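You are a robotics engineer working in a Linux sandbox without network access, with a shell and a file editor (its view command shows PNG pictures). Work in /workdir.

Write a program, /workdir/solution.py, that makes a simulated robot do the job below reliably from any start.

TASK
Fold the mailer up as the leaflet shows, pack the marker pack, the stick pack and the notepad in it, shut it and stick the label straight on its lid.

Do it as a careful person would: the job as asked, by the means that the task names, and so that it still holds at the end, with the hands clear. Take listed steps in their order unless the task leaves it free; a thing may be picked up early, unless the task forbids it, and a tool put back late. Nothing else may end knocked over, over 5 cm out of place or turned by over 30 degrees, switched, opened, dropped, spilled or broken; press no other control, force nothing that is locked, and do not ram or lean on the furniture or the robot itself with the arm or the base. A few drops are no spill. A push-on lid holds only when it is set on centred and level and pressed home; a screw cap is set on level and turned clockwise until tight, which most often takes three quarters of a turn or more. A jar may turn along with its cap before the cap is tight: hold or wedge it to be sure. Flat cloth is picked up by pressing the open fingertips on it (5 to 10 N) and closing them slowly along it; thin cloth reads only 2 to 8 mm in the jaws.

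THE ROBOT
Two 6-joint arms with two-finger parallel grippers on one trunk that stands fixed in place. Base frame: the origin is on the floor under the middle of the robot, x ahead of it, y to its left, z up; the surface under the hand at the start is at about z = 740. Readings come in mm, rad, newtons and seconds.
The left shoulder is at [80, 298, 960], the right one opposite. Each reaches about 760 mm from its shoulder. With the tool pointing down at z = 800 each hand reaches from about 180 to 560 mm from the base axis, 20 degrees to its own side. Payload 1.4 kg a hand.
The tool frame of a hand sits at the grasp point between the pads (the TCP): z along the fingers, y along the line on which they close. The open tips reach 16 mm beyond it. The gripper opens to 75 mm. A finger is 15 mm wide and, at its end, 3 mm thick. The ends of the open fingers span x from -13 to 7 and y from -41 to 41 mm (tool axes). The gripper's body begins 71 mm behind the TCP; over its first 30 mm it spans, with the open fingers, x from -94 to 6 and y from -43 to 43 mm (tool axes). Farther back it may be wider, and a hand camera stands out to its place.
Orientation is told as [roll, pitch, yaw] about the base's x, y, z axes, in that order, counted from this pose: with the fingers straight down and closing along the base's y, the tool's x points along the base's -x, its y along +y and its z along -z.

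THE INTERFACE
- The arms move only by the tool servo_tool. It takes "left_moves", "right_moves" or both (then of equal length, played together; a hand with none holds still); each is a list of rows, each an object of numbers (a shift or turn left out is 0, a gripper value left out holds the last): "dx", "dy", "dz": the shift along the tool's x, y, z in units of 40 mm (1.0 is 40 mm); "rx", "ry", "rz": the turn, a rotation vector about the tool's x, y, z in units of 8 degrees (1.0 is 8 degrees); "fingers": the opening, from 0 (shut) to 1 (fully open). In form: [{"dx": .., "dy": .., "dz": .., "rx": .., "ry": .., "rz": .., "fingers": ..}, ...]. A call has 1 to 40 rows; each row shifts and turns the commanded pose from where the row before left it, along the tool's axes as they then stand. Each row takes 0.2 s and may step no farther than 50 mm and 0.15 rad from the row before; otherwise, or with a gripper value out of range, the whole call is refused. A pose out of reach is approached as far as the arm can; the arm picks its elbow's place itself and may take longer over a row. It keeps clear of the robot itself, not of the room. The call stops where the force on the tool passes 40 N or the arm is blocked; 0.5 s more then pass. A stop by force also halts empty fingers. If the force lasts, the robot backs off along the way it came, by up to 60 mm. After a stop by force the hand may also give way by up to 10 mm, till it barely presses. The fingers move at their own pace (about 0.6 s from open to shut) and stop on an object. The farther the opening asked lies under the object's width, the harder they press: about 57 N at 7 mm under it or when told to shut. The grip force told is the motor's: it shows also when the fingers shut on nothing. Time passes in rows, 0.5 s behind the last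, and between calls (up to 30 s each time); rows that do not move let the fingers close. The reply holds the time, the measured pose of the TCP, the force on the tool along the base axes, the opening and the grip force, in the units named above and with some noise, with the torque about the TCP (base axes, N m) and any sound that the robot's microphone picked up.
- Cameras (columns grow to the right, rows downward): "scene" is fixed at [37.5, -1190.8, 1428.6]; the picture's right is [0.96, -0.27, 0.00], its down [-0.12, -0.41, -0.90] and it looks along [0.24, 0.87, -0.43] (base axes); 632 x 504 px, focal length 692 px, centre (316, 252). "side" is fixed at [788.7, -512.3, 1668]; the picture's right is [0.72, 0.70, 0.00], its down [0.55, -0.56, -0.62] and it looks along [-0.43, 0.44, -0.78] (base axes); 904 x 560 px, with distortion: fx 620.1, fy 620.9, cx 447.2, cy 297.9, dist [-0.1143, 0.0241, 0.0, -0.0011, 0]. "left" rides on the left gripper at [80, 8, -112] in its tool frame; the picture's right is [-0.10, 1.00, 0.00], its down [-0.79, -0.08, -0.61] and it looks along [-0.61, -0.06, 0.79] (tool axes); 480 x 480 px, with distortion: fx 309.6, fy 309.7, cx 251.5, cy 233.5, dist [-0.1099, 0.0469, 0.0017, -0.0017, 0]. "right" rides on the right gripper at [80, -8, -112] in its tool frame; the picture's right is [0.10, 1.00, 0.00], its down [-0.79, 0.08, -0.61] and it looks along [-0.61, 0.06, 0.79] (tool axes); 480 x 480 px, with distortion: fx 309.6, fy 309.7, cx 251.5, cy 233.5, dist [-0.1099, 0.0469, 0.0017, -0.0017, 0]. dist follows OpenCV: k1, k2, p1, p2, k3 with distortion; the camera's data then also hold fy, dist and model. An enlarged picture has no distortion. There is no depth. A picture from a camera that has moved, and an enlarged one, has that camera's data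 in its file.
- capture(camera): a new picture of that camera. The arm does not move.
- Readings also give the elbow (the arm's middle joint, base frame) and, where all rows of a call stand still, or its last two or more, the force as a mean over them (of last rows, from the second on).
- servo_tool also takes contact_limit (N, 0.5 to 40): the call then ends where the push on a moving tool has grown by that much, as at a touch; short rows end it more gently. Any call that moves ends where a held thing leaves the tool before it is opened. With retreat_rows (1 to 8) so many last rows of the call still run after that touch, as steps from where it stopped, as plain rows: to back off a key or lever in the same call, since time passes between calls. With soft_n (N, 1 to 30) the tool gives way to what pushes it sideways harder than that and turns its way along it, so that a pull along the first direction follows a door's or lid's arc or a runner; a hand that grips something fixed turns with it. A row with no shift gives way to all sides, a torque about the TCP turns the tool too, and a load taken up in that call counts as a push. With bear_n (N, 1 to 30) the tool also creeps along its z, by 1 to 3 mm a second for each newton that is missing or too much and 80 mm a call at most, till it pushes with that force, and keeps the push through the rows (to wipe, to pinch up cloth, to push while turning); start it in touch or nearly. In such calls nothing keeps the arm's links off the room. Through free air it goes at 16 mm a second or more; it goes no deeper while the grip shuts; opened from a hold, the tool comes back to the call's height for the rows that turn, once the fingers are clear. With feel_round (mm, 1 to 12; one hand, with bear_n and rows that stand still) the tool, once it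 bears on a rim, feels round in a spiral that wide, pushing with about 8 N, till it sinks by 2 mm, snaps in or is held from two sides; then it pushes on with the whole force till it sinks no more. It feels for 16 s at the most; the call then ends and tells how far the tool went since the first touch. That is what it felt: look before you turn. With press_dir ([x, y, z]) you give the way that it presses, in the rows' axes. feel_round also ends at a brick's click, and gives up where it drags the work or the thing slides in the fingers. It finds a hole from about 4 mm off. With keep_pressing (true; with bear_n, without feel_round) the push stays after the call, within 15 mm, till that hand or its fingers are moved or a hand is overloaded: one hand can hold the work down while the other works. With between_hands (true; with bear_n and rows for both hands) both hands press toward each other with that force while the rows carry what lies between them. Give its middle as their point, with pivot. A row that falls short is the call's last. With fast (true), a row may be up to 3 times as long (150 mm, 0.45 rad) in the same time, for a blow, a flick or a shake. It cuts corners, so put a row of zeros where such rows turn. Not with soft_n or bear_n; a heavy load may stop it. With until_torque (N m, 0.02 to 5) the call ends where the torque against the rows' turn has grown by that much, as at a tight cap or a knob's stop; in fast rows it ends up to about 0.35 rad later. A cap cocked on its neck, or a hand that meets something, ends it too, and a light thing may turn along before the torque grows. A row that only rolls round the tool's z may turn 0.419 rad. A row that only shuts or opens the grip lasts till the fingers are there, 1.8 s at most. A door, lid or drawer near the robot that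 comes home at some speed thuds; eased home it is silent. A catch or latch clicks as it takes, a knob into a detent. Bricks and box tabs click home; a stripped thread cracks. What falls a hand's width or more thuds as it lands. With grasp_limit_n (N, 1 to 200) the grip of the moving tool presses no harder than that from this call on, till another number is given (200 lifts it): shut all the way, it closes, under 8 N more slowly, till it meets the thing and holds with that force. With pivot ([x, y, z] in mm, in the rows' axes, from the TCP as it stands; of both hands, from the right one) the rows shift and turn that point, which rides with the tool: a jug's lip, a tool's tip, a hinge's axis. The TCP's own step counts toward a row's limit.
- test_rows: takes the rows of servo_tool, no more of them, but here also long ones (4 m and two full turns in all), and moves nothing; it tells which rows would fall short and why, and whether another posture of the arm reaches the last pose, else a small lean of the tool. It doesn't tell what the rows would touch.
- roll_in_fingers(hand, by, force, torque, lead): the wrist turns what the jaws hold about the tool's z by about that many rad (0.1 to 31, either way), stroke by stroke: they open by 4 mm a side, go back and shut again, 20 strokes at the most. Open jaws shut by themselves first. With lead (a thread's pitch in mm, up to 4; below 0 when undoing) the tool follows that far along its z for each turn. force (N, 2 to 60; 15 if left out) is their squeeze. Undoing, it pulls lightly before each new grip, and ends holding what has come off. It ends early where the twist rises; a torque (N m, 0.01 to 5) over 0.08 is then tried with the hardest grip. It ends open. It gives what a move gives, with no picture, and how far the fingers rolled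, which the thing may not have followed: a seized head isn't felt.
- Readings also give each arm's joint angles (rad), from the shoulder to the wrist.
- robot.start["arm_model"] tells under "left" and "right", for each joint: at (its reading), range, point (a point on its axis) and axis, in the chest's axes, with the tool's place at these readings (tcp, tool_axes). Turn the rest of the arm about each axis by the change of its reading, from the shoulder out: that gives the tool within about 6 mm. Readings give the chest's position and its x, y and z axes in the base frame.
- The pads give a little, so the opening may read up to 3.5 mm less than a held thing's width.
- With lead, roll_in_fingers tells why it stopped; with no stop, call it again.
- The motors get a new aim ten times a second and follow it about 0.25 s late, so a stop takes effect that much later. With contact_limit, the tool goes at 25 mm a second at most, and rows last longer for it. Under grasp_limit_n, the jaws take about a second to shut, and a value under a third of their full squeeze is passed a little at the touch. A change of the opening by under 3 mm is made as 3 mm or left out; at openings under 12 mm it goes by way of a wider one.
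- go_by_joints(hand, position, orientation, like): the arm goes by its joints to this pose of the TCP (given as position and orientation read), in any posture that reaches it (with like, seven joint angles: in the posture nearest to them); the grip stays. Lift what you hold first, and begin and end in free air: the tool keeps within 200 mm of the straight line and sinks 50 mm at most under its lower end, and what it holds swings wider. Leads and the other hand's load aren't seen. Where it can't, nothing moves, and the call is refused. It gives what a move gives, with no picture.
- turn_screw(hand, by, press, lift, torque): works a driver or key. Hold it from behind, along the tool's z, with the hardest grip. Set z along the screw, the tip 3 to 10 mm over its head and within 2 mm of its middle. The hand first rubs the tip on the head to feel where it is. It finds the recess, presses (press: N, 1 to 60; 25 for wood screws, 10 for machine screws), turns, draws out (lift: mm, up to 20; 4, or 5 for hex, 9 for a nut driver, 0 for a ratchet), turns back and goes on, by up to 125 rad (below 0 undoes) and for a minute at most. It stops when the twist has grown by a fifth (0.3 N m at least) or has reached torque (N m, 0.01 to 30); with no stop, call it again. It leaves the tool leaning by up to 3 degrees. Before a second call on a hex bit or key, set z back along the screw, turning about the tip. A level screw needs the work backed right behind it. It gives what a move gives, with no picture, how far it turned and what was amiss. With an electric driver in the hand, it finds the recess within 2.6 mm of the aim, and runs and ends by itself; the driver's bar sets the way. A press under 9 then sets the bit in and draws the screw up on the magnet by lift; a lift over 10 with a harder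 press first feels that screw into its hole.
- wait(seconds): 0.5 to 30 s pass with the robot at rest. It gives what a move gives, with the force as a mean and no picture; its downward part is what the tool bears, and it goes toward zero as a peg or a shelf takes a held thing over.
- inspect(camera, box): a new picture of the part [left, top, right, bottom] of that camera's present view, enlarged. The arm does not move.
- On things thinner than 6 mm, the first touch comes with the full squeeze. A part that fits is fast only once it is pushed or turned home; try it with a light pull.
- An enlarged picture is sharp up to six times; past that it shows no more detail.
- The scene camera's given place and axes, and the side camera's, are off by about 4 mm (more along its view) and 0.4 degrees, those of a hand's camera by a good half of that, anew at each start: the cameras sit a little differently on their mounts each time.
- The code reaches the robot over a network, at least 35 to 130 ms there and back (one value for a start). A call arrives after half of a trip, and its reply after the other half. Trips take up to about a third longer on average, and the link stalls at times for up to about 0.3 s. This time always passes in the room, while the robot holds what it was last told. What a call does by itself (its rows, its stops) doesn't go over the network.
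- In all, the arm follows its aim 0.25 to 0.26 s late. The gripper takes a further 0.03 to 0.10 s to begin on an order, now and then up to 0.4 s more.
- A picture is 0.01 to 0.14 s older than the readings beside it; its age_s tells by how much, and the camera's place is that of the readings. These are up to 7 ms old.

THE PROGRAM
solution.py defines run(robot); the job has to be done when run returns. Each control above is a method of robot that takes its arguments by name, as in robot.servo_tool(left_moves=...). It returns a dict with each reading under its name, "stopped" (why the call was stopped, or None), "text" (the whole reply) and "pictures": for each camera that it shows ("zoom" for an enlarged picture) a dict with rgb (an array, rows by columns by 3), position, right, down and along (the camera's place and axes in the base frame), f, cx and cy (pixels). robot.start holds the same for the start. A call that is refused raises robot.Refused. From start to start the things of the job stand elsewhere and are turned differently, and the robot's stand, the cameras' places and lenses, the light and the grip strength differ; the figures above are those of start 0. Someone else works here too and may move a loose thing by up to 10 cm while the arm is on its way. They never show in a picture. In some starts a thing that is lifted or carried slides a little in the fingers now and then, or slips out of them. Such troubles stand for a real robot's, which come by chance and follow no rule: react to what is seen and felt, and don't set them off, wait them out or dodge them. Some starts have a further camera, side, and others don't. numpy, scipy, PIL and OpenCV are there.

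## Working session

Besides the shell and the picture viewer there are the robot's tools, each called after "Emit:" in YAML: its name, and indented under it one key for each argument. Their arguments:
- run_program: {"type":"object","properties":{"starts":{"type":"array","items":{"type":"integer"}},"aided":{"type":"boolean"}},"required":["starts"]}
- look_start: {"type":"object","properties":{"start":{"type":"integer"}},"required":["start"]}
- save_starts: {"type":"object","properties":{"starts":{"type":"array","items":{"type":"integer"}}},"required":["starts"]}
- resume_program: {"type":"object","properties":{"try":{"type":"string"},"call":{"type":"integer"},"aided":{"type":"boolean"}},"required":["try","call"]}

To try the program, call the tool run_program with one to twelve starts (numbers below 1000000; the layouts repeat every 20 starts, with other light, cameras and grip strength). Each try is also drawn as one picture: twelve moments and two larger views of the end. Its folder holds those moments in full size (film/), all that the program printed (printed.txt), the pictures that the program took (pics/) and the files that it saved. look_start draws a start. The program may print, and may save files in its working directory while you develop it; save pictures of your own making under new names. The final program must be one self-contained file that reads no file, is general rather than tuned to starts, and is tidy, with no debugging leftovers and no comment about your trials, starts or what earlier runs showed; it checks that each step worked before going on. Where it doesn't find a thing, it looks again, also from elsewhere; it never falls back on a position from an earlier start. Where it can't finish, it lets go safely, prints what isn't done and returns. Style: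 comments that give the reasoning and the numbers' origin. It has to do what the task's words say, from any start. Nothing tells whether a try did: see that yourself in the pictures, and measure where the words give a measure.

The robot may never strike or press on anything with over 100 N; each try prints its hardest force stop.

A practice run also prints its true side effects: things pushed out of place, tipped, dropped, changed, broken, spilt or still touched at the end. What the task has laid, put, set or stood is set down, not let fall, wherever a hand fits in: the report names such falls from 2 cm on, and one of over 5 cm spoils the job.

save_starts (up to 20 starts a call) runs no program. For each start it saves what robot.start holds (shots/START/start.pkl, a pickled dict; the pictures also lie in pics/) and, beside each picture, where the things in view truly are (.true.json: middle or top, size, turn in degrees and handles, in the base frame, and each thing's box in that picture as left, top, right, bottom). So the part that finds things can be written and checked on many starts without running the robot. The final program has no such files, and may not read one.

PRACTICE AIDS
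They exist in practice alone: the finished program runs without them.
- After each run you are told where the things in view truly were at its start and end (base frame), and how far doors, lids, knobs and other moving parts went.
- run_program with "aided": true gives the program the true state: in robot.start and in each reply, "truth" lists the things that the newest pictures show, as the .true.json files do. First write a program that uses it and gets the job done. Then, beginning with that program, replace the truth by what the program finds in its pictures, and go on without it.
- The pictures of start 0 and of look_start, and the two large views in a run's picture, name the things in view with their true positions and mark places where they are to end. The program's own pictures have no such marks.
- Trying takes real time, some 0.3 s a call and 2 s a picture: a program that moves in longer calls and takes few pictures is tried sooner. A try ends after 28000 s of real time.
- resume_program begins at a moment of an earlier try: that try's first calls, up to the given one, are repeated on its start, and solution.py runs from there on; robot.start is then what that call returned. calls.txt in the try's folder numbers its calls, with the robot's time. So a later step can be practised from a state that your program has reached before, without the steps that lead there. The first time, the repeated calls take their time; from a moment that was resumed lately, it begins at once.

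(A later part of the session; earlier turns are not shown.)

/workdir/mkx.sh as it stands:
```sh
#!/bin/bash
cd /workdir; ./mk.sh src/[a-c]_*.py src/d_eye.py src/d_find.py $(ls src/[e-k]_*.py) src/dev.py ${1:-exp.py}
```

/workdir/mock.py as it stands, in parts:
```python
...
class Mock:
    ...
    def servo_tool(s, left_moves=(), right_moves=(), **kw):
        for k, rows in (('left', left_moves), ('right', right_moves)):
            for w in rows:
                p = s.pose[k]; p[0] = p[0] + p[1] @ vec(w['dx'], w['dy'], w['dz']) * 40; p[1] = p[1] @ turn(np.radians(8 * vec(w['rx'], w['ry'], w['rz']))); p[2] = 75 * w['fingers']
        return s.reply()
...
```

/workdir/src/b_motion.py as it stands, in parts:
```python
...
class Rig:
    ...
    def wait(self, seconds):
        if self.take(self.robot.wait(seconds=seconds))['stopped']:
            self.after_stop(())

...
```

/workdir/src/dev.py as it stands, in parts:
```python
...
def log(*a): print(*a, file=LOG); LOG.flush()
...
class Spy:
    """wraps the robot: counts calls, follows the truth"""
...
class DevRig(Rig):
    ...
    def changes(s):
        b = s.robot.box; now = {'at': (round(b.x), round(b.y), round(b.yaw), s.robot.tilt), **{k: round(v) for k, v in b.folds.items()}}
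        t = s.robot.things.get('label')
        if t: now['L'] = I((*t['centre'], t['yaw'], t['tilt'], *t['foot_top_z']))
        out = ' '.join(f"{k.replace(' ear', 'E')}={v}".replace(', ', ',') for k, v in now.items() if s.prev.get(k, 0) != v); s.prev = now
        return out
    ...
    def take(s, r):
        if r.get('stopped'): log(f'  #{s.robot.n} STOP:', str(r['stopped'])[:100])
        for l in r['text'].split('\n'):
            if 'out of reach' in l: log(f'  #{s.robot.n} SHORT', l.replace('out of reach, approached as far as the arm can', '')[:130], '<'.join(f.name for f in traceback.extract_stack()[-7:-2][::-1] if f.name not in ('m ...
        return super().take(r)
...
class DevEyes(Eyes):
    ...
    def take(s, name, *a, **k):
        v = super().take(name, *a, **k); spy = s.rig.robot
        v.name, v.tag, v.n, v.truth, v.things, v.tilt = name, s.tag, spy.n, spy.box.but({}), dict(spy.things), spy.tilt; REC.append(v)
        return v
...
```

Emit:
resume_program:
  try: "106_start122"
  call: 741
  aided: true

```text
start 122: the program ran to its end; ended at 1454 s after 74 calls; force stops 0; side effects: wj mailer lid is still touched; wj mailer flap is still touched; picture: runs/108_start122/film.png
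truly, at the start (base frame, mm): mailer middle [383.0, 50.0, 741.0], turned -91.0 degrees; marker pack middle [549.0, 373.0, 750.0], turned 176.0 degrees; mailer inside top [387.0, 50.0, 743.0], turned -91.0 degrees; stick pack middle [503.0, 534.0, 750.0], turned -147.0 degrees; notepad middle [352.0, 505.0, 749.0], turned 48.0 degrees; label middle [478.0, -359.0, 815.0], turned -59.0 degrees; label feeder middle [513.0, -338.0, 777.0], turned -59.0 degrees; mailer left front ear middle [290.0, 180.0, 741.0], turned to -0.0 degrees (shut 90.0, open 0.0); mailer left inner wall middle [386.0, 257.0, 741.0], turned to 0.0 degrees (shut 90.0, open 0.0); mailer left wall top middle [385.0, 221.0, 741.0], turned to 0.0 degrees (shut 90.0, open 0.0); mailer right inner wall middle [380.0, -158.0, 741.0], turned to 0.0 degrees (shut 90.0, open 0.0); mailer left outer wall middle [385.0, 186.0, 741.0], turned to 0.0 degrees (shut 90.0, open 0.0); mailer right wall top middle [380.0, -122.0, 741.0], turned to 0.0 degrees (shut 90.0, open 0.0); mailer left back ear middle [480.0, 177.0, 741.0], turned to 0.0 degrees (shut 90.0, open 0.0); mailer front wall middle [287.0, 51.0, 741.0], turned to 0.0 degrees (shut 90.0, open 0.0); mailer right front ear middle [286.0, -78.0, 741.0], turned to -0.0 degrees (shut 90.0, open 0.0)
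truly, at the end (base frame, mm): mailer middle [431.0, 18.0, 741.0], turned -75.0 degrees; marker pack middle [466.0, 22.0, 753.0], turned 105.0 degrees; mailer inside top [435.0, 19.0, 743.0], turned -75.0 degrees; stick pack middle [415.0, 11.0, 753.0], turned 104.0 degrees; notepad middle [431.0, 21.0, 773.0], turned -77.0 degrees; label middle [478.0, -359.0, 815.0], turned -59.0 degrees; mailer tuck flap middle [454.0, 24.0, 919.0], turned to 107.8 degrees (shut 90.0, open 0.0); mailer lid middle [486.0, 32.0, 869.0], turned to 4.5 degrees (shut 90.0, open 0.0); mailer left wall top middle [406.0, 115.0, 807.0], turned to 89.0 degrees (shut 90.0, open 0.0); mailer right lid wing middle [485.0, -61.0, 867.0], turned to 94.5 degrees (shut 90.0, open 0.0); mailer left outer wall middle [405.0, 118.0, 774.0], turned to 89.6 degrees (shut 90.0, open 0.0); mailer left inner wall middle [407.0, 111.0, 775.0], turned to 90.3 degrees (shut 90.0, open 0.0); mailer left lid wing middle [439.0, 113.0, 867.0], turned to 93.9 degrees (shut 90.0, open 0.0); mailer left back ear middle [439.0, 123.0, 772.0], turned to 89.6 degrees (shut 90.0, open 0.0); mailer right wall top middle [456.0, -79.0, 806.0], turned to 92.5 degrees (shut 90.0, open 0.0); mailer front wall middle [369.0, 2.0, 774.0], turned to 89.6 degrees (shut 90.0, open 0.0)
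truly, parts that move: mailer left front ear turns from 90 (shut) to 0 (open) degrees: -0 at the start, -0 to 89.6 on the way, 89.6 at the end; mailer left inner wall turns from 90 (shut) to 0 (open) degrees: 0 at the start, 0 to 90.3 on the way, 90.3 at the end; mailer left wall top turns from 90 (shut) to 0 (open) degrees: 0 at the start, 0 to 89.2 on the way, 89 at the end; mailer right inner wall turns from 90 (shut) to 0 (open) degrees: 0 at the start, 0 to 86.9 on the way, 86.9 at the end; mailer left outer wall turns from 90 (shut) to 0 (open) degrees: 0 at the start, 0 to 89.6 on the way, 89.6 at the end; mailer right wall top turns from 90 (shut) to 0 (open) degrees: 0 at the start, 0 to 92.6 on the way, 92.5 at the end; mailer left back ear turns from 90 (shut) to 0 (open) degrees: 0 at the start, 0 to 89.6 on the way, 89.6 at the end; mailer front wall turns from 90 (shut) to 0 (open) degrees: 0 at the start, 0 to 91 on the way, 89.6 at the end
```

```bash
cd /workdir; grep raw runs/108_start122/log.txt | cut -c1-170
```

```text
  raw (46,) o 45.9 grip 0.7 dt 0.8  
  raw (None,) o 45.9 grip 1.2 dt 0.8  
  raw (47,) o 45.9 grip 0.7 dt 0.9  
  raw (47,) o 45.9 grip 0.8 dt 0.8  
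  raw (48,) o 49.1 grip 1.3 dt 1.3 lid=13 flap=114 
  raw (48,) o 49.1 grip 1.7 dt 0.8  
  raw (None,) o 49.1 grip 1.2 dt 0.9  
  raw (48,) o 49.1 grip 1.1 dt 0.8  
  raw (49,) o 49.1 grip 1.6 dt 0.8  
  raw (50,) o 49.1 grip 1.5 dt 0.8  
  raw (50,) o 49.1 grip 1.0 dt 0.9  
  raw (51, 52, 53, 54) o 52.4 grip 1.3 dt 1.4 lid=12 flap=113 
  raw (54,) o 52.4 grip 1.1 dt 0.8  
  raw (None,) o 52.4 grip 1.5 dt 0.8  
  raw (55.75, 57.5, 59.25, 61) o 59.8 grip 1.7 dt 1.4 lid=9 flap=102 
  raw (61,) o 59.8 grip 1.3 dt 0.9  
  raw (None,) o 59.8 grip 1.8 dt 0.8  
  raw (60,) o 59.8 grip 1.3 dt 0.8  
  raw (60,) o 59.8 grip 2.0 dt 0.9  
  raw (59,) o 58.1 grip 13.8 dt 0.8 at=(433,18,-75,0) lid=6 flap=105 
  raw (58,) o 58.0 grip 13.2 dt 0.8  
  raw (57,) o 58.0 grip 13.4 dt 0.8  
  raw (53,) o 57.5 grip 43.8 dt 1.1 at=(431,18,-75,0) lid=4 flap=108 
  raw (53,) o 57.5 grip 43.0 dt 0.8  
```

```bash
cd /workdir; cat > exp.py <<'EOF'
def run(robot):
    spy = Spy(robot); rig = DevRig(spy)
    log(robot.start['text']); log(rig.changes())
    for i in range(3):
        r = rig.take(spy.wait(seconds=0.5)); log(r['right_position'], r['right_opening'], r['right_grasp_force'], r['right_force'], rig.changes())
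    spy.capture(camera='scene')
EOF
./mkx.sh
```

```text
built
```

Emit:
resume_program:
  try: "106_start122"
  call: 792
  aided: true

```text
start 122: the program ran to its end; ended at 1439 s after 4 calls; force stops 0; side effects: wj mailer lid is still touched; wj mailer flap is still touched; picture: runs/109_start122/film.png
truly, at the start (base frame, mm): mailer middle [383.0, 50.0, 741.0], turned -91.0 degrees; marker pack middle [549.0, 373.0, 750.0], turned 176.0 degrees; mailer inside top [387.0, 50.0, 743.0], turned -91.0 degrees; stick pack middle [503.0, 534.0, 750.0], turned -147.0 degrees; notepad middle [352.0, 505.0, 749.0], turned 48.0 degrees; label middle [478.0, -359.0, 815.0], turned -59.0 degrees; label feeder middle [513.0, -338.0, 777.0], turned -59.0 degrees; mailer left front ear middle [290.0, 180.0, 741.0], turned to -0.0 degrees (shut 90.0, open 0.0); mailer left inner wall middle [386.0, 257.0, 741.0], turned to 0.0 degrees (shut 90.0, open 0.0); mailer left wall top middle [385.0, 221.0, 741.0], turned to 0.0 degrees (shut 90.0, open 0.0); mailer right inner wall middle [380.0, -158.0, 741.0], turned to 0.0 degrees (shut 90.0, open 0.0); mailer left outer wall middle [385.0, 186.0, 741.0], turned to 0.0 degrees (shut 90.0, open 0.0); mailer right wall top middle [380.0, -122.0, 741.0], turned to 0.0 degrees (shut 90.0, open 0.0); mailer left back ear middle [480.0, 177.0, 741.0], turned to 0.0 degrees (shut 90.0, open 0.0); mailer front wall middle [287.0, 51.0, 741.0], turned to 0.0 degrees (shut 90.0, open 0.0); mailer right front ear middle [286.0, -78.0, 741.0], turned to -0.0 degrees (shut 90.0, open 0.0)
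truly, at the end (base frame, mm): mailer middle [434.0, 18.0, 741.0], turned -75.0 degrees; marker pack middle [469.0, 23.0, 753.0], turned 105.0 degrees; stick pack middle [418.0, 11.0, 753.0], turned 105.0 degrees; notepad middle [434.0, 21.0, 773.0], turned -75.0 degrees; label middle [478.0, -359.0, 815.0], turned -59.0 degrees; mailer tuck flap middle [436.0, 18.0, 906.0], turned to 113.7 degrees (shut 90.0, open 0.0); mailer lid middle [476.0, 29.0, 866.0], turned to 16.6 degrees (shut 90.0, open 0.0); mailer left wall top middle [408.0, 114.0, 807.0], turned to 89.1 degrees (shut 90.0, open 0.0); mailer right lid wing middle [476.0, -64.0, 860.0], turned to 94.5 degrees (shut 90.0, open 0.0); mailer left lid wing middle [430.0, 110.0, 860.0], turned to 93.9 degrees (shut 90.0, open 0.0); mailer left outer wall middle [407.0, 118.0, 774.0], turned to 89.6 degrees (shut 90.0, open 0.0); mailer left inner wall middle [409.0, 111.0, 775.0], turned to 90.3 degrees (shut 90.0, open 0.0); mailer right wall top middle [459.0, -79.0, 806.0], turned to 92.5 degrees (shut 90.0, open 0.0); mailer front wall middle [371.0, 1.0, 774.0], turned to 89.5 degrees (shut 90.0, open 0.0); mailer back wall middle [495.0, 34.0, 774.0], turned to 91.2 degrees (shut 90.0, open 0.0); mailer right inner wall middle [458.0, -75.0, 774.0], turned to 86.9 degrees (shut 90.0, open 0.0)
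truly, parts that move: mailer left front ear turns from 90 (shut) to 0 (open) degrees: -0 at the start, -0 to 89.6 on the way, 89.6 at the end; mailer left inner wall turns from 90 (shut) to 0 (open) degrees: 0 at the start, 0 to 90.3 on the way, 90.3 at the end; mailer left wall top turns from 90 (shut) to 0 (open) degrees: 0 at the start, 0 to 89.2 on the way, 89.1 at the end; mailer right inner wall turns from 90 (shut) to 0 (open) degrees: 0 at the start, 0 to 86.9 on the way, 86.9 at the end; mailer left outer wall turns from 90 (shut) to 0 (open) degrees: 0 at the start, 0 to 89.6 on the way, 89.6 at the end; mailer right wall top turns from 90 (shut) to 0 (open) degrees: 0 at the start, 0 to 92.6 on the way, 92.5 at the end; mailer left back ear turns from 90 (shut) to 0 (open) degrees: 0 at the start, 0 to 89.6 on the way, 89.6 at the end; mailer front wall turns from 90 (shut) to 0 (open) degrees: 0 at the start, 0 to 90.7 on the way, 89.5 at the end
```

```bash
cd /workdir; cat runs/109_start122/log.txt | cut -c1-250
```

```text
clock: 1435.1
left_position: [338.7, 117.5, 838.5]
left_orientation: [-0.101, -0.817, -1.236]
left_force: [2.3, -0.7, -1.8]
left_moment: [0.04, -0.04, 0.04]
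left_opening: 25.7
left_grasp_force: 0.0
left_joint angles: [0.333, 0.154, 0.0, 2.409, 0.082, 0.888, -0.764]
left_elbow: [117.0, 280.1, 1221.1]
right_position: [461.7, -12.7, 905.5]
right_orientation: [0.169, -0.717, 1.709]
right_force: [1.6, 0.9, 2.8]
right_moment: [0.03, 0.01, -0.02]
right_opening: 42.3
right_grasp_force: 0.8
right_joint angles: [0.459, 0.948, 0.0, 0.792, 1.34, 0.84, -1.288]
right_elbow: [270.1, -196.2, 1114.0]
right joints allow a turn about the tool's z of: [0.524, -0.698]
chest position: [0.0, 0.1, 960.0]
chest axes: [[1.0, 0.0, 0.0], [0.0, 1.0, 0.0], [0.0, 0.0, 1.0]]
at=(434,18,-75,0) lid=18 flap=119 top+=92 wing+=94 frontE-=90 backE-=90 outer-=90 top-=89 inner-=90 wing-=94 L=(478,-359,815,-59,0,814,816)
[460.3, -12.2, 905.1] 50.3 0.9 [-4.0, -0.9, 2.7] lid=16 flap=114
[460.2, -12.2, 905.0] 50.3 1.4 [-4.2, -0.9, 3.6] 
[460.2, -12.2, 905.0] 50.3 1.8 [-3.6, -0.3, 3.3] lid=17
```

```bash
cd /workdir; cat > exp.py <<'EOF'
def run(robot):
    sign = [1]
    def raw(*gaps, **k):
        sign[0] *= -1
        r = robot.servo_tool(right_moves=[{'fingers': g / 75, 'dx': 0.1 * sign[0] / len(gaps)} for g in gaps], **k)
        return r['right_opening']
    for limit in (200, 40):
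        raw(60, grasp_limit_n=limit)
        for name, ramp in (('1', (50,)), ('2', (48, 50)), ('3', (47.33, 48.67, 50)), ('4', (47, 48, 49, 50)), ('57/2', (51.5, 57)), ('57/4', (48.75, 51.5, 54.25, 57)), ('down', (44, 42)), ('dn3', (44.67, 43.33, 42))):
            out = []
            for i in range(10):
                raw(30); raw(46, 46, 46)
                a = raw(*ramp); b = raw(ramp[-1]); out.append(f'{a:.0f}/{b:.0f}')
            log(limit, name, ' '.join(out))
EOF
./mkx.sh
```

```text
built
```

Emit:
run_program:
  starts: [122]
  aided: true

```text
start 122: the program ran to its end; ended at 721 s after 642 calls; force stops 0; side effects: none; picture: runs/110_start122/film.png
truly, at the start (base frame, mm): mailer middle [383.0, 50.0, 741.0], turned -91.0 degrees; marker pack middle [549.0, 373.0, 750.0], turned 176.0 degrees; mailer inside top [387.0, 50.0, 743.0], turned -91.0 degrees; stick pack middle [503.0, 534.0, 750.0], turned -147.0 degrees; notepad middle [352.0, 505.0, 749.0], turned 48.0 degrees; label middle [478.0, -359.0, 815.0], turned -59.0 degrees; label feeder middle [513.0, -338.0, 777.0], turned -59.0 degrees; mailer left front ear middle [290.0, 180.0, 741.0], turned to -0.0 degrees (shut 90.0, open 0.0); mailer left inner wall middle [386.0, 257.0, 741.0], turned to 0.0 degrees (shut 90.0, open 0.0); mailer left wall top middle [385.0, 221.0, 741.0], turned to 0.0 degrees (shut 90.0, open 0.0); mailer right inner wall middle [380.0, -158.0, 741.0], turned to 0.0 degrees (shut 90.0, open 0.0); mailer left outer wall middle [385.0, 186.0, 741.0], turned to 0.0 degrees (shut 90.0, open 0.0); mailer right wall top middle [380.0, -122.0, 741.0], turned to 0.0 degrees (shut 90.0, open 0.0); mailer left back ear middle [480.0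, 177.0, 741.0], turned to 0.0 degrees (shut 90.0, open 0.0); mailer front wall middle [287.0, 51.0, 741.0], turned to 0.0 degrees (shut 90.0, open 0.0); mailer right front ear middle [286.0, -78.0, 741.0], turned to -0.0 degrees (shut 90.0, open 0.0)
truly, at the end (base frame, mm): mailer middle [383.0, 50.0, 741.0], turned -91.0 degrees; marker pack middle [549.0, 373.0, 750.0], turned 176.0 degrees; mailer inside top [387.0, 50.0, 743.0], turned -91.0 degrees; stick pack middle [503.0, 534.0, 750.0], turned -147.0 degrees; notepad middle [352.0, 505.0, 749.0], turned 48.0 degrees; label middle [478.0, -359.0, 815.0], turned -59.0 degrees; label feeder middle [513.0, -338.0, 777.0], turned -59.0 degrees; mailer left front ear middle [290.0, 180.0, 741.0], turned to -0.0 degrees (shut 90.0, open 0.0); mailer left inner wall middle [386.0, 257.0, 741.0], turned to 0.0 degrees (shut 90.0, open 0.0); mailer left wall top middle [385.0, 221.0, 741.0], turned to 0.0 degrees (shut 90.0, open 0.0); mailer right inner wall middle [380.0, -158.0, 741.0], turned to 0.0 degrees (shut 90.0, open 0.0); mailer left outer wall middle [385.0, 186.0, 741.0], turned to 0.0 degrees (shut 90.0, open 0.0); mailer right wall top middle [380.0, -122.0, 741.0], turned to 0.0 degrees (shut 90.0, open 0.0); mailer left back ear middle [480.0, 177.0, 741.0], turned to 0.0 degrees (shut 90.0, open 0.0); mailer right outer wall middle [381.0, -86.0, 741.0], turned to 0.0 degrees (shut 90.0, open 0.0); mailer right front ear middle [286.0, -78.0, 741.0], turned to -0.0 degrees (shut 90.0, open 0.0)
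truly, parts that move: mailer left front ear turns from 90 (shut) to 0 (open) degrees: -0 at the start, -0 to -0 on the way, -0 at the end; mailer left inner wall turns from 90 (shut) to 0 (open) degrees: 0 at the start, 0 to 0 on the way, 0 at the end; mailer left wall top turns from 90 (shut) to 0 (open) degrees: 0 at the start, 0 to 0 on the way, 0 at the end; mailer right inner wall turns from 90 (shut) to 0 (open) degrees: 0 at the start, 0 to 0 on the way, 0 at the end; mailer left outer wall turns from 90 (shut) to 0 (open) degrees: 0 at the start, 0 to 0 on the way, 0 at the end; mailer right wall top turns from 90 (shut) to 0 (open) degrees: 0 at the start, 0 to 0 on the way, 0 at the end; mailer left back ear turns from 90 (shut) to 0 (open) degrees: 0 at the start, 0 to 0 on the way, 0 at the end; mailer front wall turns from 90 (shut) to 0 (open) degrees: 0 at the start, 0 to 0 on the way, 0 at the end
```

```bash
cd /workdir; cat runs/110_start122/log.txt | cut -c1-250
```

```text
200 1 50/50 50/50 50/50 50/50 50/50 50/50 50/50 50/50 50/50 50/50
200 2 49/49 49/49 49/49 49/49 49/49 49/49 50/50 49/49 50/50 49/49
200 3 49/49 49/49 49/49 49/49 49/49 49/49 50/50 49/49 50/50 50/50
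200 4 49/49 49/49 49/49 49/49 49/49 49/49 49/49 49/49 49/49 49/49
200 57/2 58/58 57/57 57/57 57/57 57/57 57/57 57/57 56/56 58/58 57/57
200 57/4 57/57 58/58 58/58 58/58 58/58 58/58 58/58 57/57 58/58 58/58
200 down 43/43 43/43 43/43 42/42 43/43 43/43 43/43 43/43 43/43 43/43
200 dn3 43/43 43/43 43/43 43/43 43/43 43/43 43/43 43/43 43/43 43/43
40 1 50/50 50/50 50/50 50/50 50/50 50/50 50/50 50/50 50/50 50/50
40 2 49/49 49/49 50/50 50/50 50/50 48/48 49/49 49/49 49/49 49/49
40 3 49/49 49/49 50/50 49/49 49/49 49/49 49/49 49/49 49/49 49/49
40 4 50/50 49/49 49/49 49/49 50/50 49/49 49/49 48/48 48/48 49/49
40 57/2 57/57 57/57 57/57 57/57 57/57 57/57 57/57 57/57 57/57 56/56
40 57/4 58/58 57/57 57/57 58/58 58/58 58/58 57/57 57/57 57/57 58/58
40 down 42/42 42/42 43/43 43/43 43/43 43/43 43/43 42/42 43/43 42/42
40 dn3 43/43 43/43 43/43 43/43 43/43 43/43 43/43 43/43 43/43 43/43
```

```bash
cd /workdir; cat src/f_work.py
```

```text
# ------------------------------------------------ what the hands do again and again

class Worker:
    def __init__(self, rig, room, eyes):
        self.rig, self.room, self.eyes = rig, room, eyes
        self.holding = room.holding

    @property
    def box(self):
        return self.room.box

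    def look(self, expected=None):
        """Measures the mailer's place anew, and those folds that may have changed."""
        self.eyes.track(expected or {})

    def achieve(self, what, done, attempt, tries=4):
        """Repeats an attempt, which is told how many have failed, till it has worked."""
        for failed in range(tries):
            if done():
                return
            attempt(failed)
        if not done():
            raise Unfinished(f'could not {what}')

    def press(self, aims, force):
        """Brings fingertips that stand over the card down on it with this force. The height is
        known to about 5 mm and an arm gives 1 mm for 2.5 N, so that goes in steps."""
        self.rig.move({side: aim.but(-3 * Z) for side, aim in aims.items()}, step=15)
        for _ in range(2):
            self.rig.move({side: aim.but(push=-force * Z) for side, aim in aims.items()}, step=15)
            aims = {side: aim.but(np.clip((self.rig.arms[side].force[2] - force) / 2.5, -4, 4) * Z)
                    for side, aim in aims.items()}
        self.holding |= {side: aim.but(push=-force * Z) for side, aim in aims.items()}

    def bear(self, side, aim, force, tries=6):
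        """Goes on down from an aim, 2 mm at most a step, till the hand bears with this force."""
        arm = self.rig.arms[side]
        for share in np.minimum(1, -aim.push[2] / force + np.arange(1, tries + 1) / 3):
            aim = aim.but(np.clip((arm.force[2] + aim.push[2]) / 4, -2, 2) * Z, push=-share * force * Z)
            self.rig.go(side, aim, step=6)
        return aim

    def reach(self, side, aim, **options):
        """Takes a hand to where its work begins, and the other one, if idle, out of the way."""
        if self.room.clearance(side, [aim], touching=0) < -12 and self.rig.arms[side].reaches([aim]):
            raise Unfinished(f'the {side} hand has no room')
        if not self.room.travel(side, aim, apart=120, **options):
            raise Unfinished(f'the {side} hand was held up')

    def fingertip(self, side, tracks, work=(), push=-20 * Z, leans=(20, 38)):
        """Aims for the shut fingers along one of these lists of points, the earlier the better, leaning
        away from the aims `work` of the other hand; and the room that they have."""
        other = self.rig.arms[OTHER[side]].sweep(work)

        def aims(index, lean, way, camera):
            return [Aim(point, turn(vec(sin(way), -cos(way), 0), lean) @ turn(Z, camera) @ DOWN) for point in tracks[index]]

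        @functools.cache
        def room(choice):
            return self.room.clearance(side, [aim.but(push=push) for aim in aims(*choice)], [self.box], other)

        def worth(choice):      # 25 mm are room enough; an upright hand presses more steadily
            return min(room(choice), 25) - abs(choice[1]) / 10 - 6 * choice[0]

        ways = [(0, 0), *itertools.product(leans, range(0, 360, 45))]
        choice = max(((index, *way, camera) for index in range(len(tracks)) for way in ways for camera in range(-90, 91, 45)), key=worth)
        for _ in range(2):
            index, lean, way, camera = choice
            choice = max(((index, lean + a, way + b, camera + c) for a in (0, -6, 6) for b in (0, -16, 16) for c in (0, -16, 16)), key=worth)
        return aims(*choice), room(choice)

    def hold(self, side, spots, work, force=24, brace=0 * Z):
        """Presses the flat card on the table, where the hand has room to push sideways by `brace` too."""
        (aim,), _ = self.fingertip(side, [[self.box.at(*spot, CARD)] for spot in spots], work, brace - force * Z)
        self.reach(side, aim.but(25 * Z))
        self.press({side: aim}, force)

    def let_go(self, *sides):
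        aims = {side: self.holding.pop(side).but(push=0 * Z) for side in sides}
        if aims:
            self.rig.move({side: [aim.but(4 * Z), aim.but(30 * Z)] for side, aim in aims.items()}, step=20)

    def pinch(self, side, aim, gap, force, by=45):
        """Takes a standing panel between the jaws and tells if it is there: card reads 2 to 3 mm."""
        self.reach(side, aim.but(-by * aim.rot[:, 2], gap=gap))
        self.rig.go(side, aim.but(gap=gap), step=20)
        self.rig.go(side, aim, grasp_limit_n=force)
        self.rig.wait(1)
        self.holding[side] = aim
        return self.rig.arms[side].gap > 1

    def withdraw(self, side, gap=30, by=45):
        """Takes the push off and opens the jaws, so that they take nothing along, and draws them out."""
        aim = self.rig.arms[side].aim.but(push=0 * Z)
        self.holding.pop(side, None)
        self.rig.go(side, aim, aim.but(gap=gap), grasp_limit_n=200)
        self.rig.go(side, aim.but(-by * aim.rot[:, 2], gap=gap), step=20)

    def stand_clear(self):
        """Lets go of everything, and takes both hands out to their sides."""
        for side in list(self.holding):
            self.withdraw(side, max(26, self.rig.arms[side].aim.gap))
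        for side in [*OTHER, 'left']:       # the right one may have stood in the left one's way
            if np.linalg.norm(self.rig.arms[side].here().at - self.room.park(side).at) > 30:
                self.room.travel(side, self.room.park(side), apart=0)


# ------------------------------------------------------------ sliding the mailer


def footprint(box):
    """Points around each panel, as seen from above."""
    return np.vstack([hull + share * (np.roll(hull, 1, 0) - hull) for hull in box.hulls() for share in (0, 0.25, 0.5, 0.75)])


def pose_of(box):
    return vec(box.x, box.y, box.yaw)


class Mover(Worker):
    best_place = vec(385, 15, -90)      # the middle of where both arms reach all the work

    def free_map(self):
        """How far each cell is from clutter, the robot's column and the things."""
        column = np.linalg.norm(MAP[..., :2], axis=-1) - 90
        return np.min([self.room.clutter, column] + [thing.flat_gap(MAP) for thing in self.room.things.values()], axis=0)

    def tracks(self, poses):
        """Where the mailer's footprint lies at each of these poses."""
        x, y, _ = self.box.local(footprint(self.box)).T
        c, s = cos(poses[:, 2:]), sin(poses[:, 2:])
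        return np.stack([poses[:, :1] + c * x - s * y, poses[:, 1:2] + s * x + c * y], -1)

    def place_for(self, paths, most=800):
        """The place near to the best one where the mailer lies free, its base on the table, and the
        hands have 12 mm of room for paths(box). All is reckoned as a cost in mm of distance, and lack
        of room costs `most` at worst. No fingertip finds a footing where the table ends just
        before the front wall's edge."""
        room, free = self.room, self.free_map()
        poses = self.best_place + np.array(list(itertools.product(range(-75, 46, 10), range(-75, 241, 15), range(-35, 29, 7))))
        cost = np.linalg.norm((poses - self.best_place) * (2, 1, 5), axis=1) + 0.6 * np.maximum(35 - on_map(free, self.tracks(poses)).min(1), 0) ** 2
        cost += 20 * np.maximum(room.edge + 80 + 100 * abs(cos(poses[:, 2])) - poses[:, 0], 0)
        if self.box.folds['front'] < 30:
            cost += 100 * (abs(poses[:, 0] - 129 - room.edge - 5) < 20)
        best = cost.min() + most, cost.argmin()
        for index in np.argsort(cost):
            if cost[index] < best[0]:
                gap = self.room_for(paths, Mailer(*poses[index], self.box.folds), 12 - np.sqrt((best[0] - cost[index]) / 2))
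                best = min(best, (cost[index] + 2 * max(12 - gap, 0) ** 2, index))
        return Mailer(*poses[best[1]], self.box.folds)

    def room_for(self, paths, box, floor=0):
        """The hands' least room on paths(box); the count ends early once it is under the floor."""
        least = np.inf
        for side, aims in paths(box).items():
            if least > floor:
                least = min(least, self.room.clearance(side, aims, floor=floor))
        return least

    def route(self, goal):
        """Poses from the mailer's present one to the goal: by way of one of many chance places for
        turning, either way round, whichever keeps clear and on the table and is short."""
        chance, free, start = np.random.default_rng(0), self.free_map(), pose_of(self.box)
        shares, found = np.linspace(0, 1, 13)[:, None], []
        for spread in [0] + [70] * 400:
            end = vec(goal.x, goal.y, start[2] + wrap(goal.yaw - start[2]))
            end[2] -= 360 * np.sign(end[2] - start[2]) * (spread > 0 and chance.random() < 0.25)
            first, second = (start + share * (end - start) + chance.normal(0, spread, 3) * (1, 1, 0.2) for share in (1 / 3, 2 / 3))
            poses = np.vstack([a + shares[1:] * (b - a) for a, b in ((start, first), (first, second), (second, end))])
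            tracks = self.tracks(np.vstack([start, poses]))
            middle = tracks.mean(1)
            crowding = np.maximum(25 - on_map(free, tracks).min(1), 0) + np.maximum(0, [self.room.edge + 110 - middle[:, 0], middle[:, 0] - 540]).sum(0)
            found.append((np.linalg.norm(np.diff(tracks, axis=0), axis=2).mean(1).sum() + 10 * crowding.max() + 2 * crowding.sum(), poses))
        return min(found, key=lambda own: own[0])[1]

    def grip_for(self, poses, force=10):
        """Paths for a fingertip of each hand, on card that lies flat on the table all the way and
        well apart, so that they steer the mailer's turn."""
        box, room = self.box, self.room
        grid = np.array(list(itertools.product(range(-220, 221, 22), range(-110, 300, 22))), float)
        flat = [PANELS[name][3] for name, (rot, shift) in box.frames().items() if rot[2, 2] > 0.998 and box.local(shift)[2] < 8]
        around = [grid + step for step in vec((18, 18), (18, -18), (-18, 18), (-18, -18))]
        spots = grid[np.all([np.any([outline_distance(own, outline) == 0 for outline in flat], 0) for own in around], 0)]
        tracks = np.array([[Mailer(*pose).at(*spot, CARD) for pose in poses] for spot in spots])
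        tracks = tracks[tracks[..., 0].min(1) > room.edge + 25]
        apart = (tracks[:, None, :, 1] - tracks[None, :, :, 1]).min(2)
        ease = lambda y: -np.maximum(np.linalg.norm(tracks[..., :2] - (60, y), axis=2).max(1) - 400, 0) - abs(tracks[..., 0] - 380).max(1) / 4
        worth = np.minimum(apart, 240) + ease(300)[:, None] + ease(-300)[None]
        boxes = [Mailer(*pose, box.folds) for pose in poses]
        for rank in np.argsort(-worth, axis=None)[:240:4]:
            for pitch, lean, swing in ((12, 0, 0), (0, 0, 60), (0, 18, 0), (25, 22, 0)):
                paths = {side: [Aim(at, turn(X, lean * SIGN[side]) @ turn(Y, -pitch) @ turn(Z, swing * SIGN[side]) @ DOWN, box=own,
                                    push=-force * Z + 0.3 * force * way / max(np.linalg.norm(way), 1))
                                for at, way, own in zip(tracks[index], np.diff(tracks[index], axis=0, prepend=tracks[index, :1]), boxes)]
                         for side, index in zip(('left', 'right'), np.unravel_index(rank, worth.shape))}
                if all(room.clearance(side, [path[i]], other=self.rig.arms[OTHER[side]].sweep([paths[OTHER[side]][i]])) > 8
                       for i in (0, -1, len(poses) // 2) for side, path in paths.items()):
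                    return paths
        return None

    def stroke(self, paths):
        """Slides the mailer under the fingertips. The soft wrists trail, so at the end they are sent
        on by what they read to be short."""
        rig, firsts = self.rig, {side: path[0].but(push=0 * Z) for side, path in paths.items()}
        for side, aim in firsts.items():
            if not self.room.travel(side, aim.but(25 * Z)):
                raise Unfinished(f'the {side} hand was held up')
        self.press(firsts, -paths['left'][0].push[2])
        ends = {side: rig.arms[side].here().at + path[-1].at - path[0].at for side, path in paths.items()}
        going = rig.move({side: [aim.but(self.holding[side].at - path[0].at) for aim in path[1:]] for side, path in paths.items()}, step=20)
        for _ in range(2 * going):
            rig.move({side: rig.arms[side].aim.but(np.clip(end - rig.arms[side].here().at, -15, 15) * (1, 1, 0))
                      for side, end in ends.items()}, step=10)
        self.holding |= {side: rig.arms[side].here().but(gap=0) for side in paths}
        self.let_go(*paths)

    def lies_at(self, goal, within):
        return np.hypot(goal.x - self.box.x, goal.y - self.box.y) < within and abs(wrap(goal.yaw - self.box.yaw)) < 0.3 * within

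    def drag_to(self, goal, within=10):
        """The fingertips slip as well, so the mailer follows them only part of the way."""
        share, weights = 0.75, vec(1, 1, 3)     # a degree counts as 3 mm
        for _ in range(12):
            if self.lies_at(goal, within):
                return
            start = pose_of(self.box)
            changes = np.vstack([0 * start, self.route(goal) - start])
            length = np.linalg.norm(np.diff(changes, axis=0) * weights, axis=1).cumsum()
            for most in (150, 90, 50):
                part = changes[np.linspace(0, min(np.searchsorted(length, most) + 1, len(length)), 7).round().astype(int)]
                paths = self.grip_for(start + part / share)
                if paths:
                    self.stroke(paths)
                    break
            else:
                return
            self.room.box = self.box.moved(dict(zip(POSE, part[-1])))
            self.look()
            meant, gone = part[-1] * weights, (pose_of(self.box) - start) * weights
            gone[2] = wrap(gone[2] / 3) * 3
            share = np.clip(share * (1 + gone @ meant / (meant @ meant)) / 2, 0.5, 1)

    def lead_to(self, goal, within):
        """Once the front wall stands, one hand leads the mailer by it, borne up a little so that it slides easily.
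        It goes as much of the way as it has room for, and then takes a new grip."""
        for _ in range(6):
            if self.lies_at(goal, within):
                return
            boxes = [Mailer(*pose, self.box.folds) for pose in np.vstack([pose_of(self.box), self.route(goal)])[::4]]
            for count in (10, 7, 4, 2):
                ways = {side: self.room.best(side, list(zip(*[wall_grips(box, side) for box in boxes[:count]])), enough=8) for side in OTHER}
                side = max(ways, key=lambda side: ways[side][1])
                if ways[side][1] > 0:
                    break
            if ways[side][1] < -8:
                return
            path = [aim.but(gap=-10) for aim in ways[side][0]]
            if self.pinch(side, path[0], 26, 40):
                self.room.make_way(side, path, 60)
                self.rig.go(side, *[aim.but(3 * Z) for aim in path], path[-1], step=12, degrees=3)
                self.room.box = boxes[count - 1]
            self.withdraw(side, 26)
            self.look()

    def make_room(self, paths):
        """Slides the mailer to a better place if the hands lack reach or room for paths(box)."""
        for within in (10, 6):
            if self.room_for(paths, self.box) < 2:
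                (self.lead_to if self.box.folds['front'] > 70 else self.drag_to)(self.place_for(paths), within)
```

```bash
cd /workdir; grep -n "^def locate" -A42 src/d_find.py; grep -n "def track" -A52 src/d_find.py; cat src/c_room.py
```

```text
105:def locate(boxes, loose, views):
106-    """The mailer as the views show it, from the best of these guesses: first by the area that it covers,
107-    then by its edges. Gives it with the share of its outline that the views bear out."""
108-    def slid(box):
109-        moved = lambda change: box.moved(dict(zip(POSE, change)))
110-        return moved(climb(lambda change: cover(moved(change), views), np.zeros(3), (8, 8, 3), 1))
111-
112-    def scanned(box):
113-        box = slid(box)
114-        for name in wide:
115-            box = scan(box, name, views, False)
116-        return slid(box)
117-
118-    def fitted(box, reaches, inner):
119-        spreads = dict(x=10, y=10, yaw=4) | {name: 1.5 for name, angle in box.folds.items() if angle % 90} | dict.fromkeys(loose, 1.5 if inner else 10)
120-        return fit(box, spreads, views, [(view.play, PLAY if view.camera.arm else FIXED_PLAY) for view in views], reaches, inner)
121-
122-    wide = [name for name in loose if not name.startswith('top')]       # the top strip is too narrow to scan
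123-    for view in views:
124-        view.play[:] = 0
125-    box = fitted(max(map(scanned, boxes), key=lambda box: cover(box, views) + 600 * (box.folds == boxes[0].folds)), (12, 8, 5, 4), False)
126-    for name in wide:
127-        box = scan(box, name, views, True)
128-    box = fitted(box, (3, 3, 3), True)
129-    hits = np.concatenate([abs(view.match(Solid(box), 3)[3]) < 2 for view in views])
130-    return box, hits.sum() / (len(hits) + 10)
131-
132-
133-def guesses(box, views):
134-    """The best few of many places within 130 mm of a mailer's last one."""
135-    moves = itertools.product(range(-120, 121, 40), range(-120, 121, 40), range(-60, 61, 15))
136-    return sorted((box.moved(dict(zip(POSE, move))) for move in moves), key=lambda own: -cover(own, views))[:4]
137-
138-
139-class Eyes:
140-    def __init__(self, rig, room):
141-        self.rig, self.room = rig, room
142-        self.cameras = {name: Camera(picture, rig.arms.get(name)) for name, picture in rig.robot.start['pictures'].items()}
143-        self.fixed = [name for name in self.cameras if name not in OTHER]
144-
145-    def view(self, name, picture, q=None):
146-        """Of its own arm a hand's camera shows only the jaws and what they carry."""
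147-        spheres = []
380:    def track(self, expected):
381-        """Measures the mailer's place and these folds. Where the pictures do not bear that out, all is
382-        in doubt: someone may have moved it, or a fold may have sprung."""
383-        room, loose = self.room, list(expected)
384-        boxes = [room.box.but(expected)] + [room.box] * (len(loose) > 1)
385-        for _ in range(4):
386-            room.box = boxes[0]
387-            views = self.views_of_box(loose)
388-            box, share = locate(boxes, loose, views)
389-            if share < SURE:
390-                box, share = max((box, share), locate(guesses(box, views), loose, views), key=lambda own: own[1])
391-            moved, room.box = np.hypot(box.x - room.box.x, box.y - room.box.y), box
392-            if share >= SURE and moved < 60:
393-                return
394-            boxes, loose = [box], loose if share >= SURE else [name for name, angle in box.folds.items() if angle % 90 or name in loose]
395-        raise Unfinished('the mailer is not where or how it should be')


# ------------------------------------------------------- finding room to move

CHEST = (130, 370, 870, 930)      # the plate that carries the arms: front, half width, bottom, top; the robot keeps 30 mm off it
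SHOULDER = 232                    # how far it keeps the middle of a gripper's body from the foot of that arm
CELL = 5.0                        # mm a cell of the map of the table
MAP = np.stack(np.meshgrid(np.arange(0, 1000, CELL), np.arange(-800, 800, CELL), TABLE, indexing='ij'), -1)[:, :, 0]


def tool_axes(closing, pointing):
    z = unit(pointing)
    y = unit(closing - z * (closing @ z))
    return np.column_stack([np.cross(y, z), y, z])


def leaning(toward, degrees):
    """A direction that points down and leans by so many degrees toward a level one."""
    return sin(degrees) * toward - cos(degrees) * Z


def on_map(values, points):
    cells = np.rint((points[..., :2] - MAP[0, 0, :2]) / CELL).astype(int)
    return values[np.clip(cells[..., 0], 0, len(values) - 1), np.clip(cells[..., 1], 0, values.shape[1] - 1)]


class Room:
    """What stands on the table, and ways for an arm between it."""

    def __init__(self, rig):
        self.rig = rig
        self.box = None
        self.things = {}        # name -> Block
        self.clutter = np.full(MAP.shape[:2], 1000.0)     # how far each cell is from anything else
        self.holding = {}       # side -> the aim at which that hand holds the mailer
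        self.tabs = {-1: 0, 1: 0}       # how many have clicked home on each side

    @contextlib.contextmanager
    def without(self, *names):
        """For planning: these things do not count as in the way."""
        things, self.things = self.things, {name: thing for name, thing in self.things.items() if name not in names}
        try:
            yield
        finally:
            self.things = things

    def gap(self, spheres, boxes):
        """The least distance of an arm from the table, the things and the mailer in each of these
        states. Clutter counts as 300 mm high."""
        gaps, low = [(spheres[:, 2] - spheres[:, 3]).min() - TABLE], spheres[spheres[:, 2] < TABLE + 330]
        if len(low):
            gaps += [min(panel_gaps(low, box).values()) for box in boxes if box]
            gaps += [thing.gap(low) for thing in self.things.values()]
            gaps.append((on_map(self.clutter, low) - low[:, 3]).min() + 10)
        return min(gaps)

    def gaps(self, side, aims, boxes, other, touching):
        """The arm's least gap at each of these aims, the last mm of the fingers aside; -inf out of reach."""
        for aim, bulk in zip(aims, self.rig.arms[side].bulks(aims)):
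            if bulk is None:
                yield -np.inf
                continue
            spheres, (x, y, z, r) = bulk[0], np.vstack(bulk).T
            chest = np.linalg.norm(np.maximum(0, [x - CHEST[0], abs(y) - CHEST[1], CHEST[2] - z, z - CHEST[3]]), axis=0) - r
            body = aim.tcp + aim.rot @ vec(-44, 0, -100)
            shoulder = np.linalg.norm(body - (*self.rig.arms[side].true.points[0, :2], min(body[2], 900)))
            if touching:
                spheres = spheres[(spheres[:, :3] - aim.at) @ aim.rot[:, 2] < -touching]
            yield min(3 * (chest.min() - 30), shoulder - SHOULDER, self.gap(spheres, [aim.box] if aim.box and touching else boxes),
                      np.inf if other is None else arms_gap(bulk, other))

    def clearance(self, side, aims, boxes=(), other=None, touching=45, floor=-np.inf):
        """The least of those gaps. The count ends early once it is under the floor."""
        least = np.inf
        for gap in self.gaps(side, aims, boxes, other, touching):
            least = min(least, gap)
            if least <= floor:
                break
        return least

    def best(self, side, plans, boxes=(), other=None, enough=np.inf, **options):
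        """Of several lists of aims for one job, the first with enough room or else the one with the most."""
        best = plans[0], -np.inf
        for plan in plans:
            room = self.clearance(side, plan, boxes, other, floor=best[1], **options)
            if room > best[1]:
                best = plan, room
            if room >= enough:
                break
        return best

    def park(self, side, gap=None):
        """A place out to the hand's own side, above all that stands on the table."""
        return Aim((290, 330 if side == 'left' else -330, TABLE + 190), DOWN, self.rig.arms[side].aim.gap if gap is None else gap)

    def make_way(self, side, aims, margin):
        """Parks the other hand, unless it holds the mailer, if it is near these aims."""
        other = OTHER[side]
        if (other not in self.holding and np.linalg.norm(self.rig.arms[other].aim.at - self.park(other).at) > 10
                and arms_gap(self.rig.arms[side].sweep(aims), self.rig.arms[other].sweep()) < margin):
            self.travel(other, self.park(other), apart=0)

    def way(self, side, goal, margin):
        """Aims through free air to a goal: straight, over the top or by way of the hand's own side,
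        whichever comes first with that margin; else the best of these and some chance detours."""
        arm, chance = self.rig.arms[side], np.random.default_rng(0)
        start, park = arm.aim.but(push=0 * Z), self.park(side, goal.gap)
        up = lambda aim, height: aim.but(max(0, TABLE + height - aim.at[2]) * Z)
        front = lambda aim: aim.but(-60 * X + 30 * Z)
        near = lambda aim: aim.but(chance.normal(0, 45, 3) - chance.uniform(0, 90) * aim.rot[:, 2])
        ways = [[], [up(start, 90), up(goal, 90)], [up(start, 150), up(goal, 150)], [front(start), front(goal)],
                [park], [up(start, 130), park, up(goal, 130)], [front(start), park, front(goal)],
                [up(start, 270), up(goal, 270)], [park, up(goal, 270)], [up(start, 270), park]]
        ways += [[near(start), *[near(park)] * (i % 2), near(goal)] for i in range(40)]
        halfway = (arm.wanted + arm.joints_for(goal, arm.wanted)[0]) / 2
        ways += [[arm.aim_at(chance.normal(halfway, np.radians([8, 12, 12, 20, 15, 25])), goal.gap)] for _ in range(50)]
        others, best = self.rig.arms[OTHER[side]].sweep(), (np.inf, None)
        ends = [(aim.at, gap - 2) for aim in (start, goal) for gap in self.gaps(side, [aim], [self.box], others, 0) if gap > -np.inf]
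        for way in ways:
            if best[1] is None or arm.reaches(way):
                path, lack = [aim for a, b in zip([start] + way, way + [goal]) for aim in arm.between(a, b)], 0
                for aim, gap in zip(path, self.gaps(side, path, [self.box], others, 0)):
                    # Where an end is tight, the margin is due only as the hand gets away from there.
                    due = min([margin] + [own + max(0, np.linalg.norm(aim.at - at) - 30) / 4 for at, own in ends])
                    lack += np.clip(due - gap, 0, 100) ** 2
                    if lack >= best[0]:
                        break
                else:
                    best = lack, path
                if lack == 0:
                    break
        return best[1]

    def travel(self, side, goal, margin=14, apart=20, **options):
        """Takes a hand to a goal; if it is held up, once more with a wider margin. The other hand
        makes way if it is not this far apart."""
        arm = self.rig.arms[side]
        arm.correct()
        for more in (0, 20):
            if apart:
                self.make_way(side, arm.between(arm.aim, goal), apart + 2 * more)
            if arm.unsure or np.linalg.norm(arm.told[0] - arm.reading[0]) > 25:
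                self.rig.pin(side)
            if self.rig.move({side: self.way(side, goal, margin + more)}, **options):
                return True
        return False
```

```bash
cd /workdir; ls runs/106_start122/pics | grep png | tail -4 | tr '\n' ' '; python3 - <<'EOF'
import cv2, numpy as np, glob
fs=sorted(glob.glob('runs/106_start122/pics/*.png'))[-4:]
ims=[cv2.resize(cv2.imread(f),(480,400)) for f in fs]
cv2.imwrite('v/a.png',np.hstack(ims))
EOF
grep -n "class Crease" -A32 src/*.py | cut -d- -f3- | cut -c1-160; grep -n "def wall_grips" -A12 src/e_paths.py; grep -n "^def scan" -A14 src/d_find.py; grep -n "^PANELS" -B6 -A24 src/a_geo.py
```

```text
891_left.png 894_right.png 895_zoom.png 896_zoom.png src/e_paths.py:10:class Crease:
    """The crease of a panel where it now lies: `out` points along the unfolded panel and `up` is
    the side that it folds to. `along` picks a place on the crease, as on the flat blank."""

    def __init__(self, box, name, along):
        parent, point, axis, _ = PANELS[name]
        rot, shift = box.frames()[parent]
        self.origin = rot @ (vec(*point, 0) * (1 - abs(axis)) + along * abs(axis)) + shift
        self.axis, self.up = rot @ axis, rot[:, 2]
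        self.out = np.cross(self.up, self.axis)

    def radial(self, angle):
        return cos(angle) * self.out + sin(angle) * self.up

    def at(self, angle, radius):
        return self.origin + radius * self.radial(angle)

    def force(self, angle, inward, onward=0.0):
        return onward * self.radial(angle + 90) - inward * self.radial(angle)

    def pad(self, lean, finger, pitch=0.0):
        """Tool axes that turn the pad of one finger toward the crease, the tip ahead. A pitch
        along the crease, away from the robot, lengthens the reach."""
        pointing = cos(pitch) * leaning(-self.out, lean) + sin(pitch) * np.sign(self.axis[0]) * self.axis
        return tool_axes(finger * self.out, pointing)


def peel_path(crease, length, push, finger, top=28, gap=75):
    """No finger gets under the flat card, so a pad pushes against its edge and lifts it by friction."""
    rot = crease.pad(6 if gap > 60 else 10, finger)
    at = lambda angle, radius, *force: Aim(crease.at(angle, radius) - CARD / 2 * Z, rot, gap, finger, crease.force(angle, *force))
    return [at(0, length + 10, 0), at(0, length, min(push, 8), -6), at(0, length, push, -5),
            *[at(angle, length, push, min(push / 4, 0.3 * angle)) for angle in (3, 6, 9, *np.linspace(12, top, int(top / 14)))]]
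67:def wall_grips(box, side):
68-    """A hand reaches in over its own side and pinches the front wall."""
69-    across, ahead, _ = box.axes.T
70-    return [Aim(Crease(box, 'front', SIGN[side] * x).at(box.folds['front'], 45), tool_axes(finger * ahead, leaning(-SIGN[side] * across, pitch)),
71-                26, box=box.without('front')) for x, pitch in ((62, 35), (46, 48), (40, 15)) for finger in (1, -1)]
72-
73-
74-def twist_path(crease, radius, angles, slant, finger):
75-    """The jaws hold a panel at this radius and turn it. They point along the crease, downward,
76-    slanted toward the crease by so many degrees."""
77-    along = crease.axis * -np.sign(crease.axis[2] or 1)
78-    aims = []
79-    for angle in angles:
91:def scan(box, name, views, edges):
92-    """Tries one crease at all angles; one that carries other panels stops at square. A strip of 6 mm that is
93-    covered counts as much as an edge that is met, and edges are met by chance half of the time. What was
94-    expected decides a tie."""
95-    carries = any(parent == name for parent, *_ in PANELS.values())
96-    angles = np.arange(-35, 92 if carries else 140, 5 if not edges else 1 if carries else 2.5)
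97-    boxes = [box.but({name: angle}) for angle in angles]
98-    worth = np.array([cover(own, views) / 6 for own in boxes]) - abs(angles - box.folds[name]) / 3
99-    for i in np.flatnonzero(edges & (worth > worth.max() - 200)):
100-        solid = Solid(boxes[i])
101-        worth[i] += 5 * sum(((abs(view.match(solid, 2, True)[3]) < 2) - 0.6).sum() for view in views)
102-    return boxes[worth.argmax()]
103-
104-
105-def locate(boxes, loose, views):
104-        for name, (parent, crease, outline) in sides.items():
105-            panels[name + mark] = (parent + mark if parent in sides else parent, (sign * crease, 0),
106-                                   -sign * Y, [(sign * x, y) for x, y in outline])
107-    return panels
108-
109-
110:PANELS = _panels()
111-BLANK = [panel[3] for panel in PANELS.values()]
112-
113-
114-def named(part, side):
115-    return part + ('+' if side > 0 else '-')
116-
117-
118-class Mailer:
119-    """Where the mailer stands and how far each crease is folded, in degrees."""
120-
121-    worked = ()         # panels that the fingers are meant to touch
122-
123-    def __init__(self, x, y, yaw, folds=None):
124-        self.x, self.y, self.yaw = x, y, yaw
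125-        self.folds = dict.fromkeys(PANELS, 0.0) | (folds or {})
126-
127-    def but(self, folds):
128-        return Mailer(self.x, self.y, self.yaw, self.folds | folds)
129-
130-    def without(self, *panels):
131-        box = self.but({})
132-        box.worked = panels
133-        return box
134-
```

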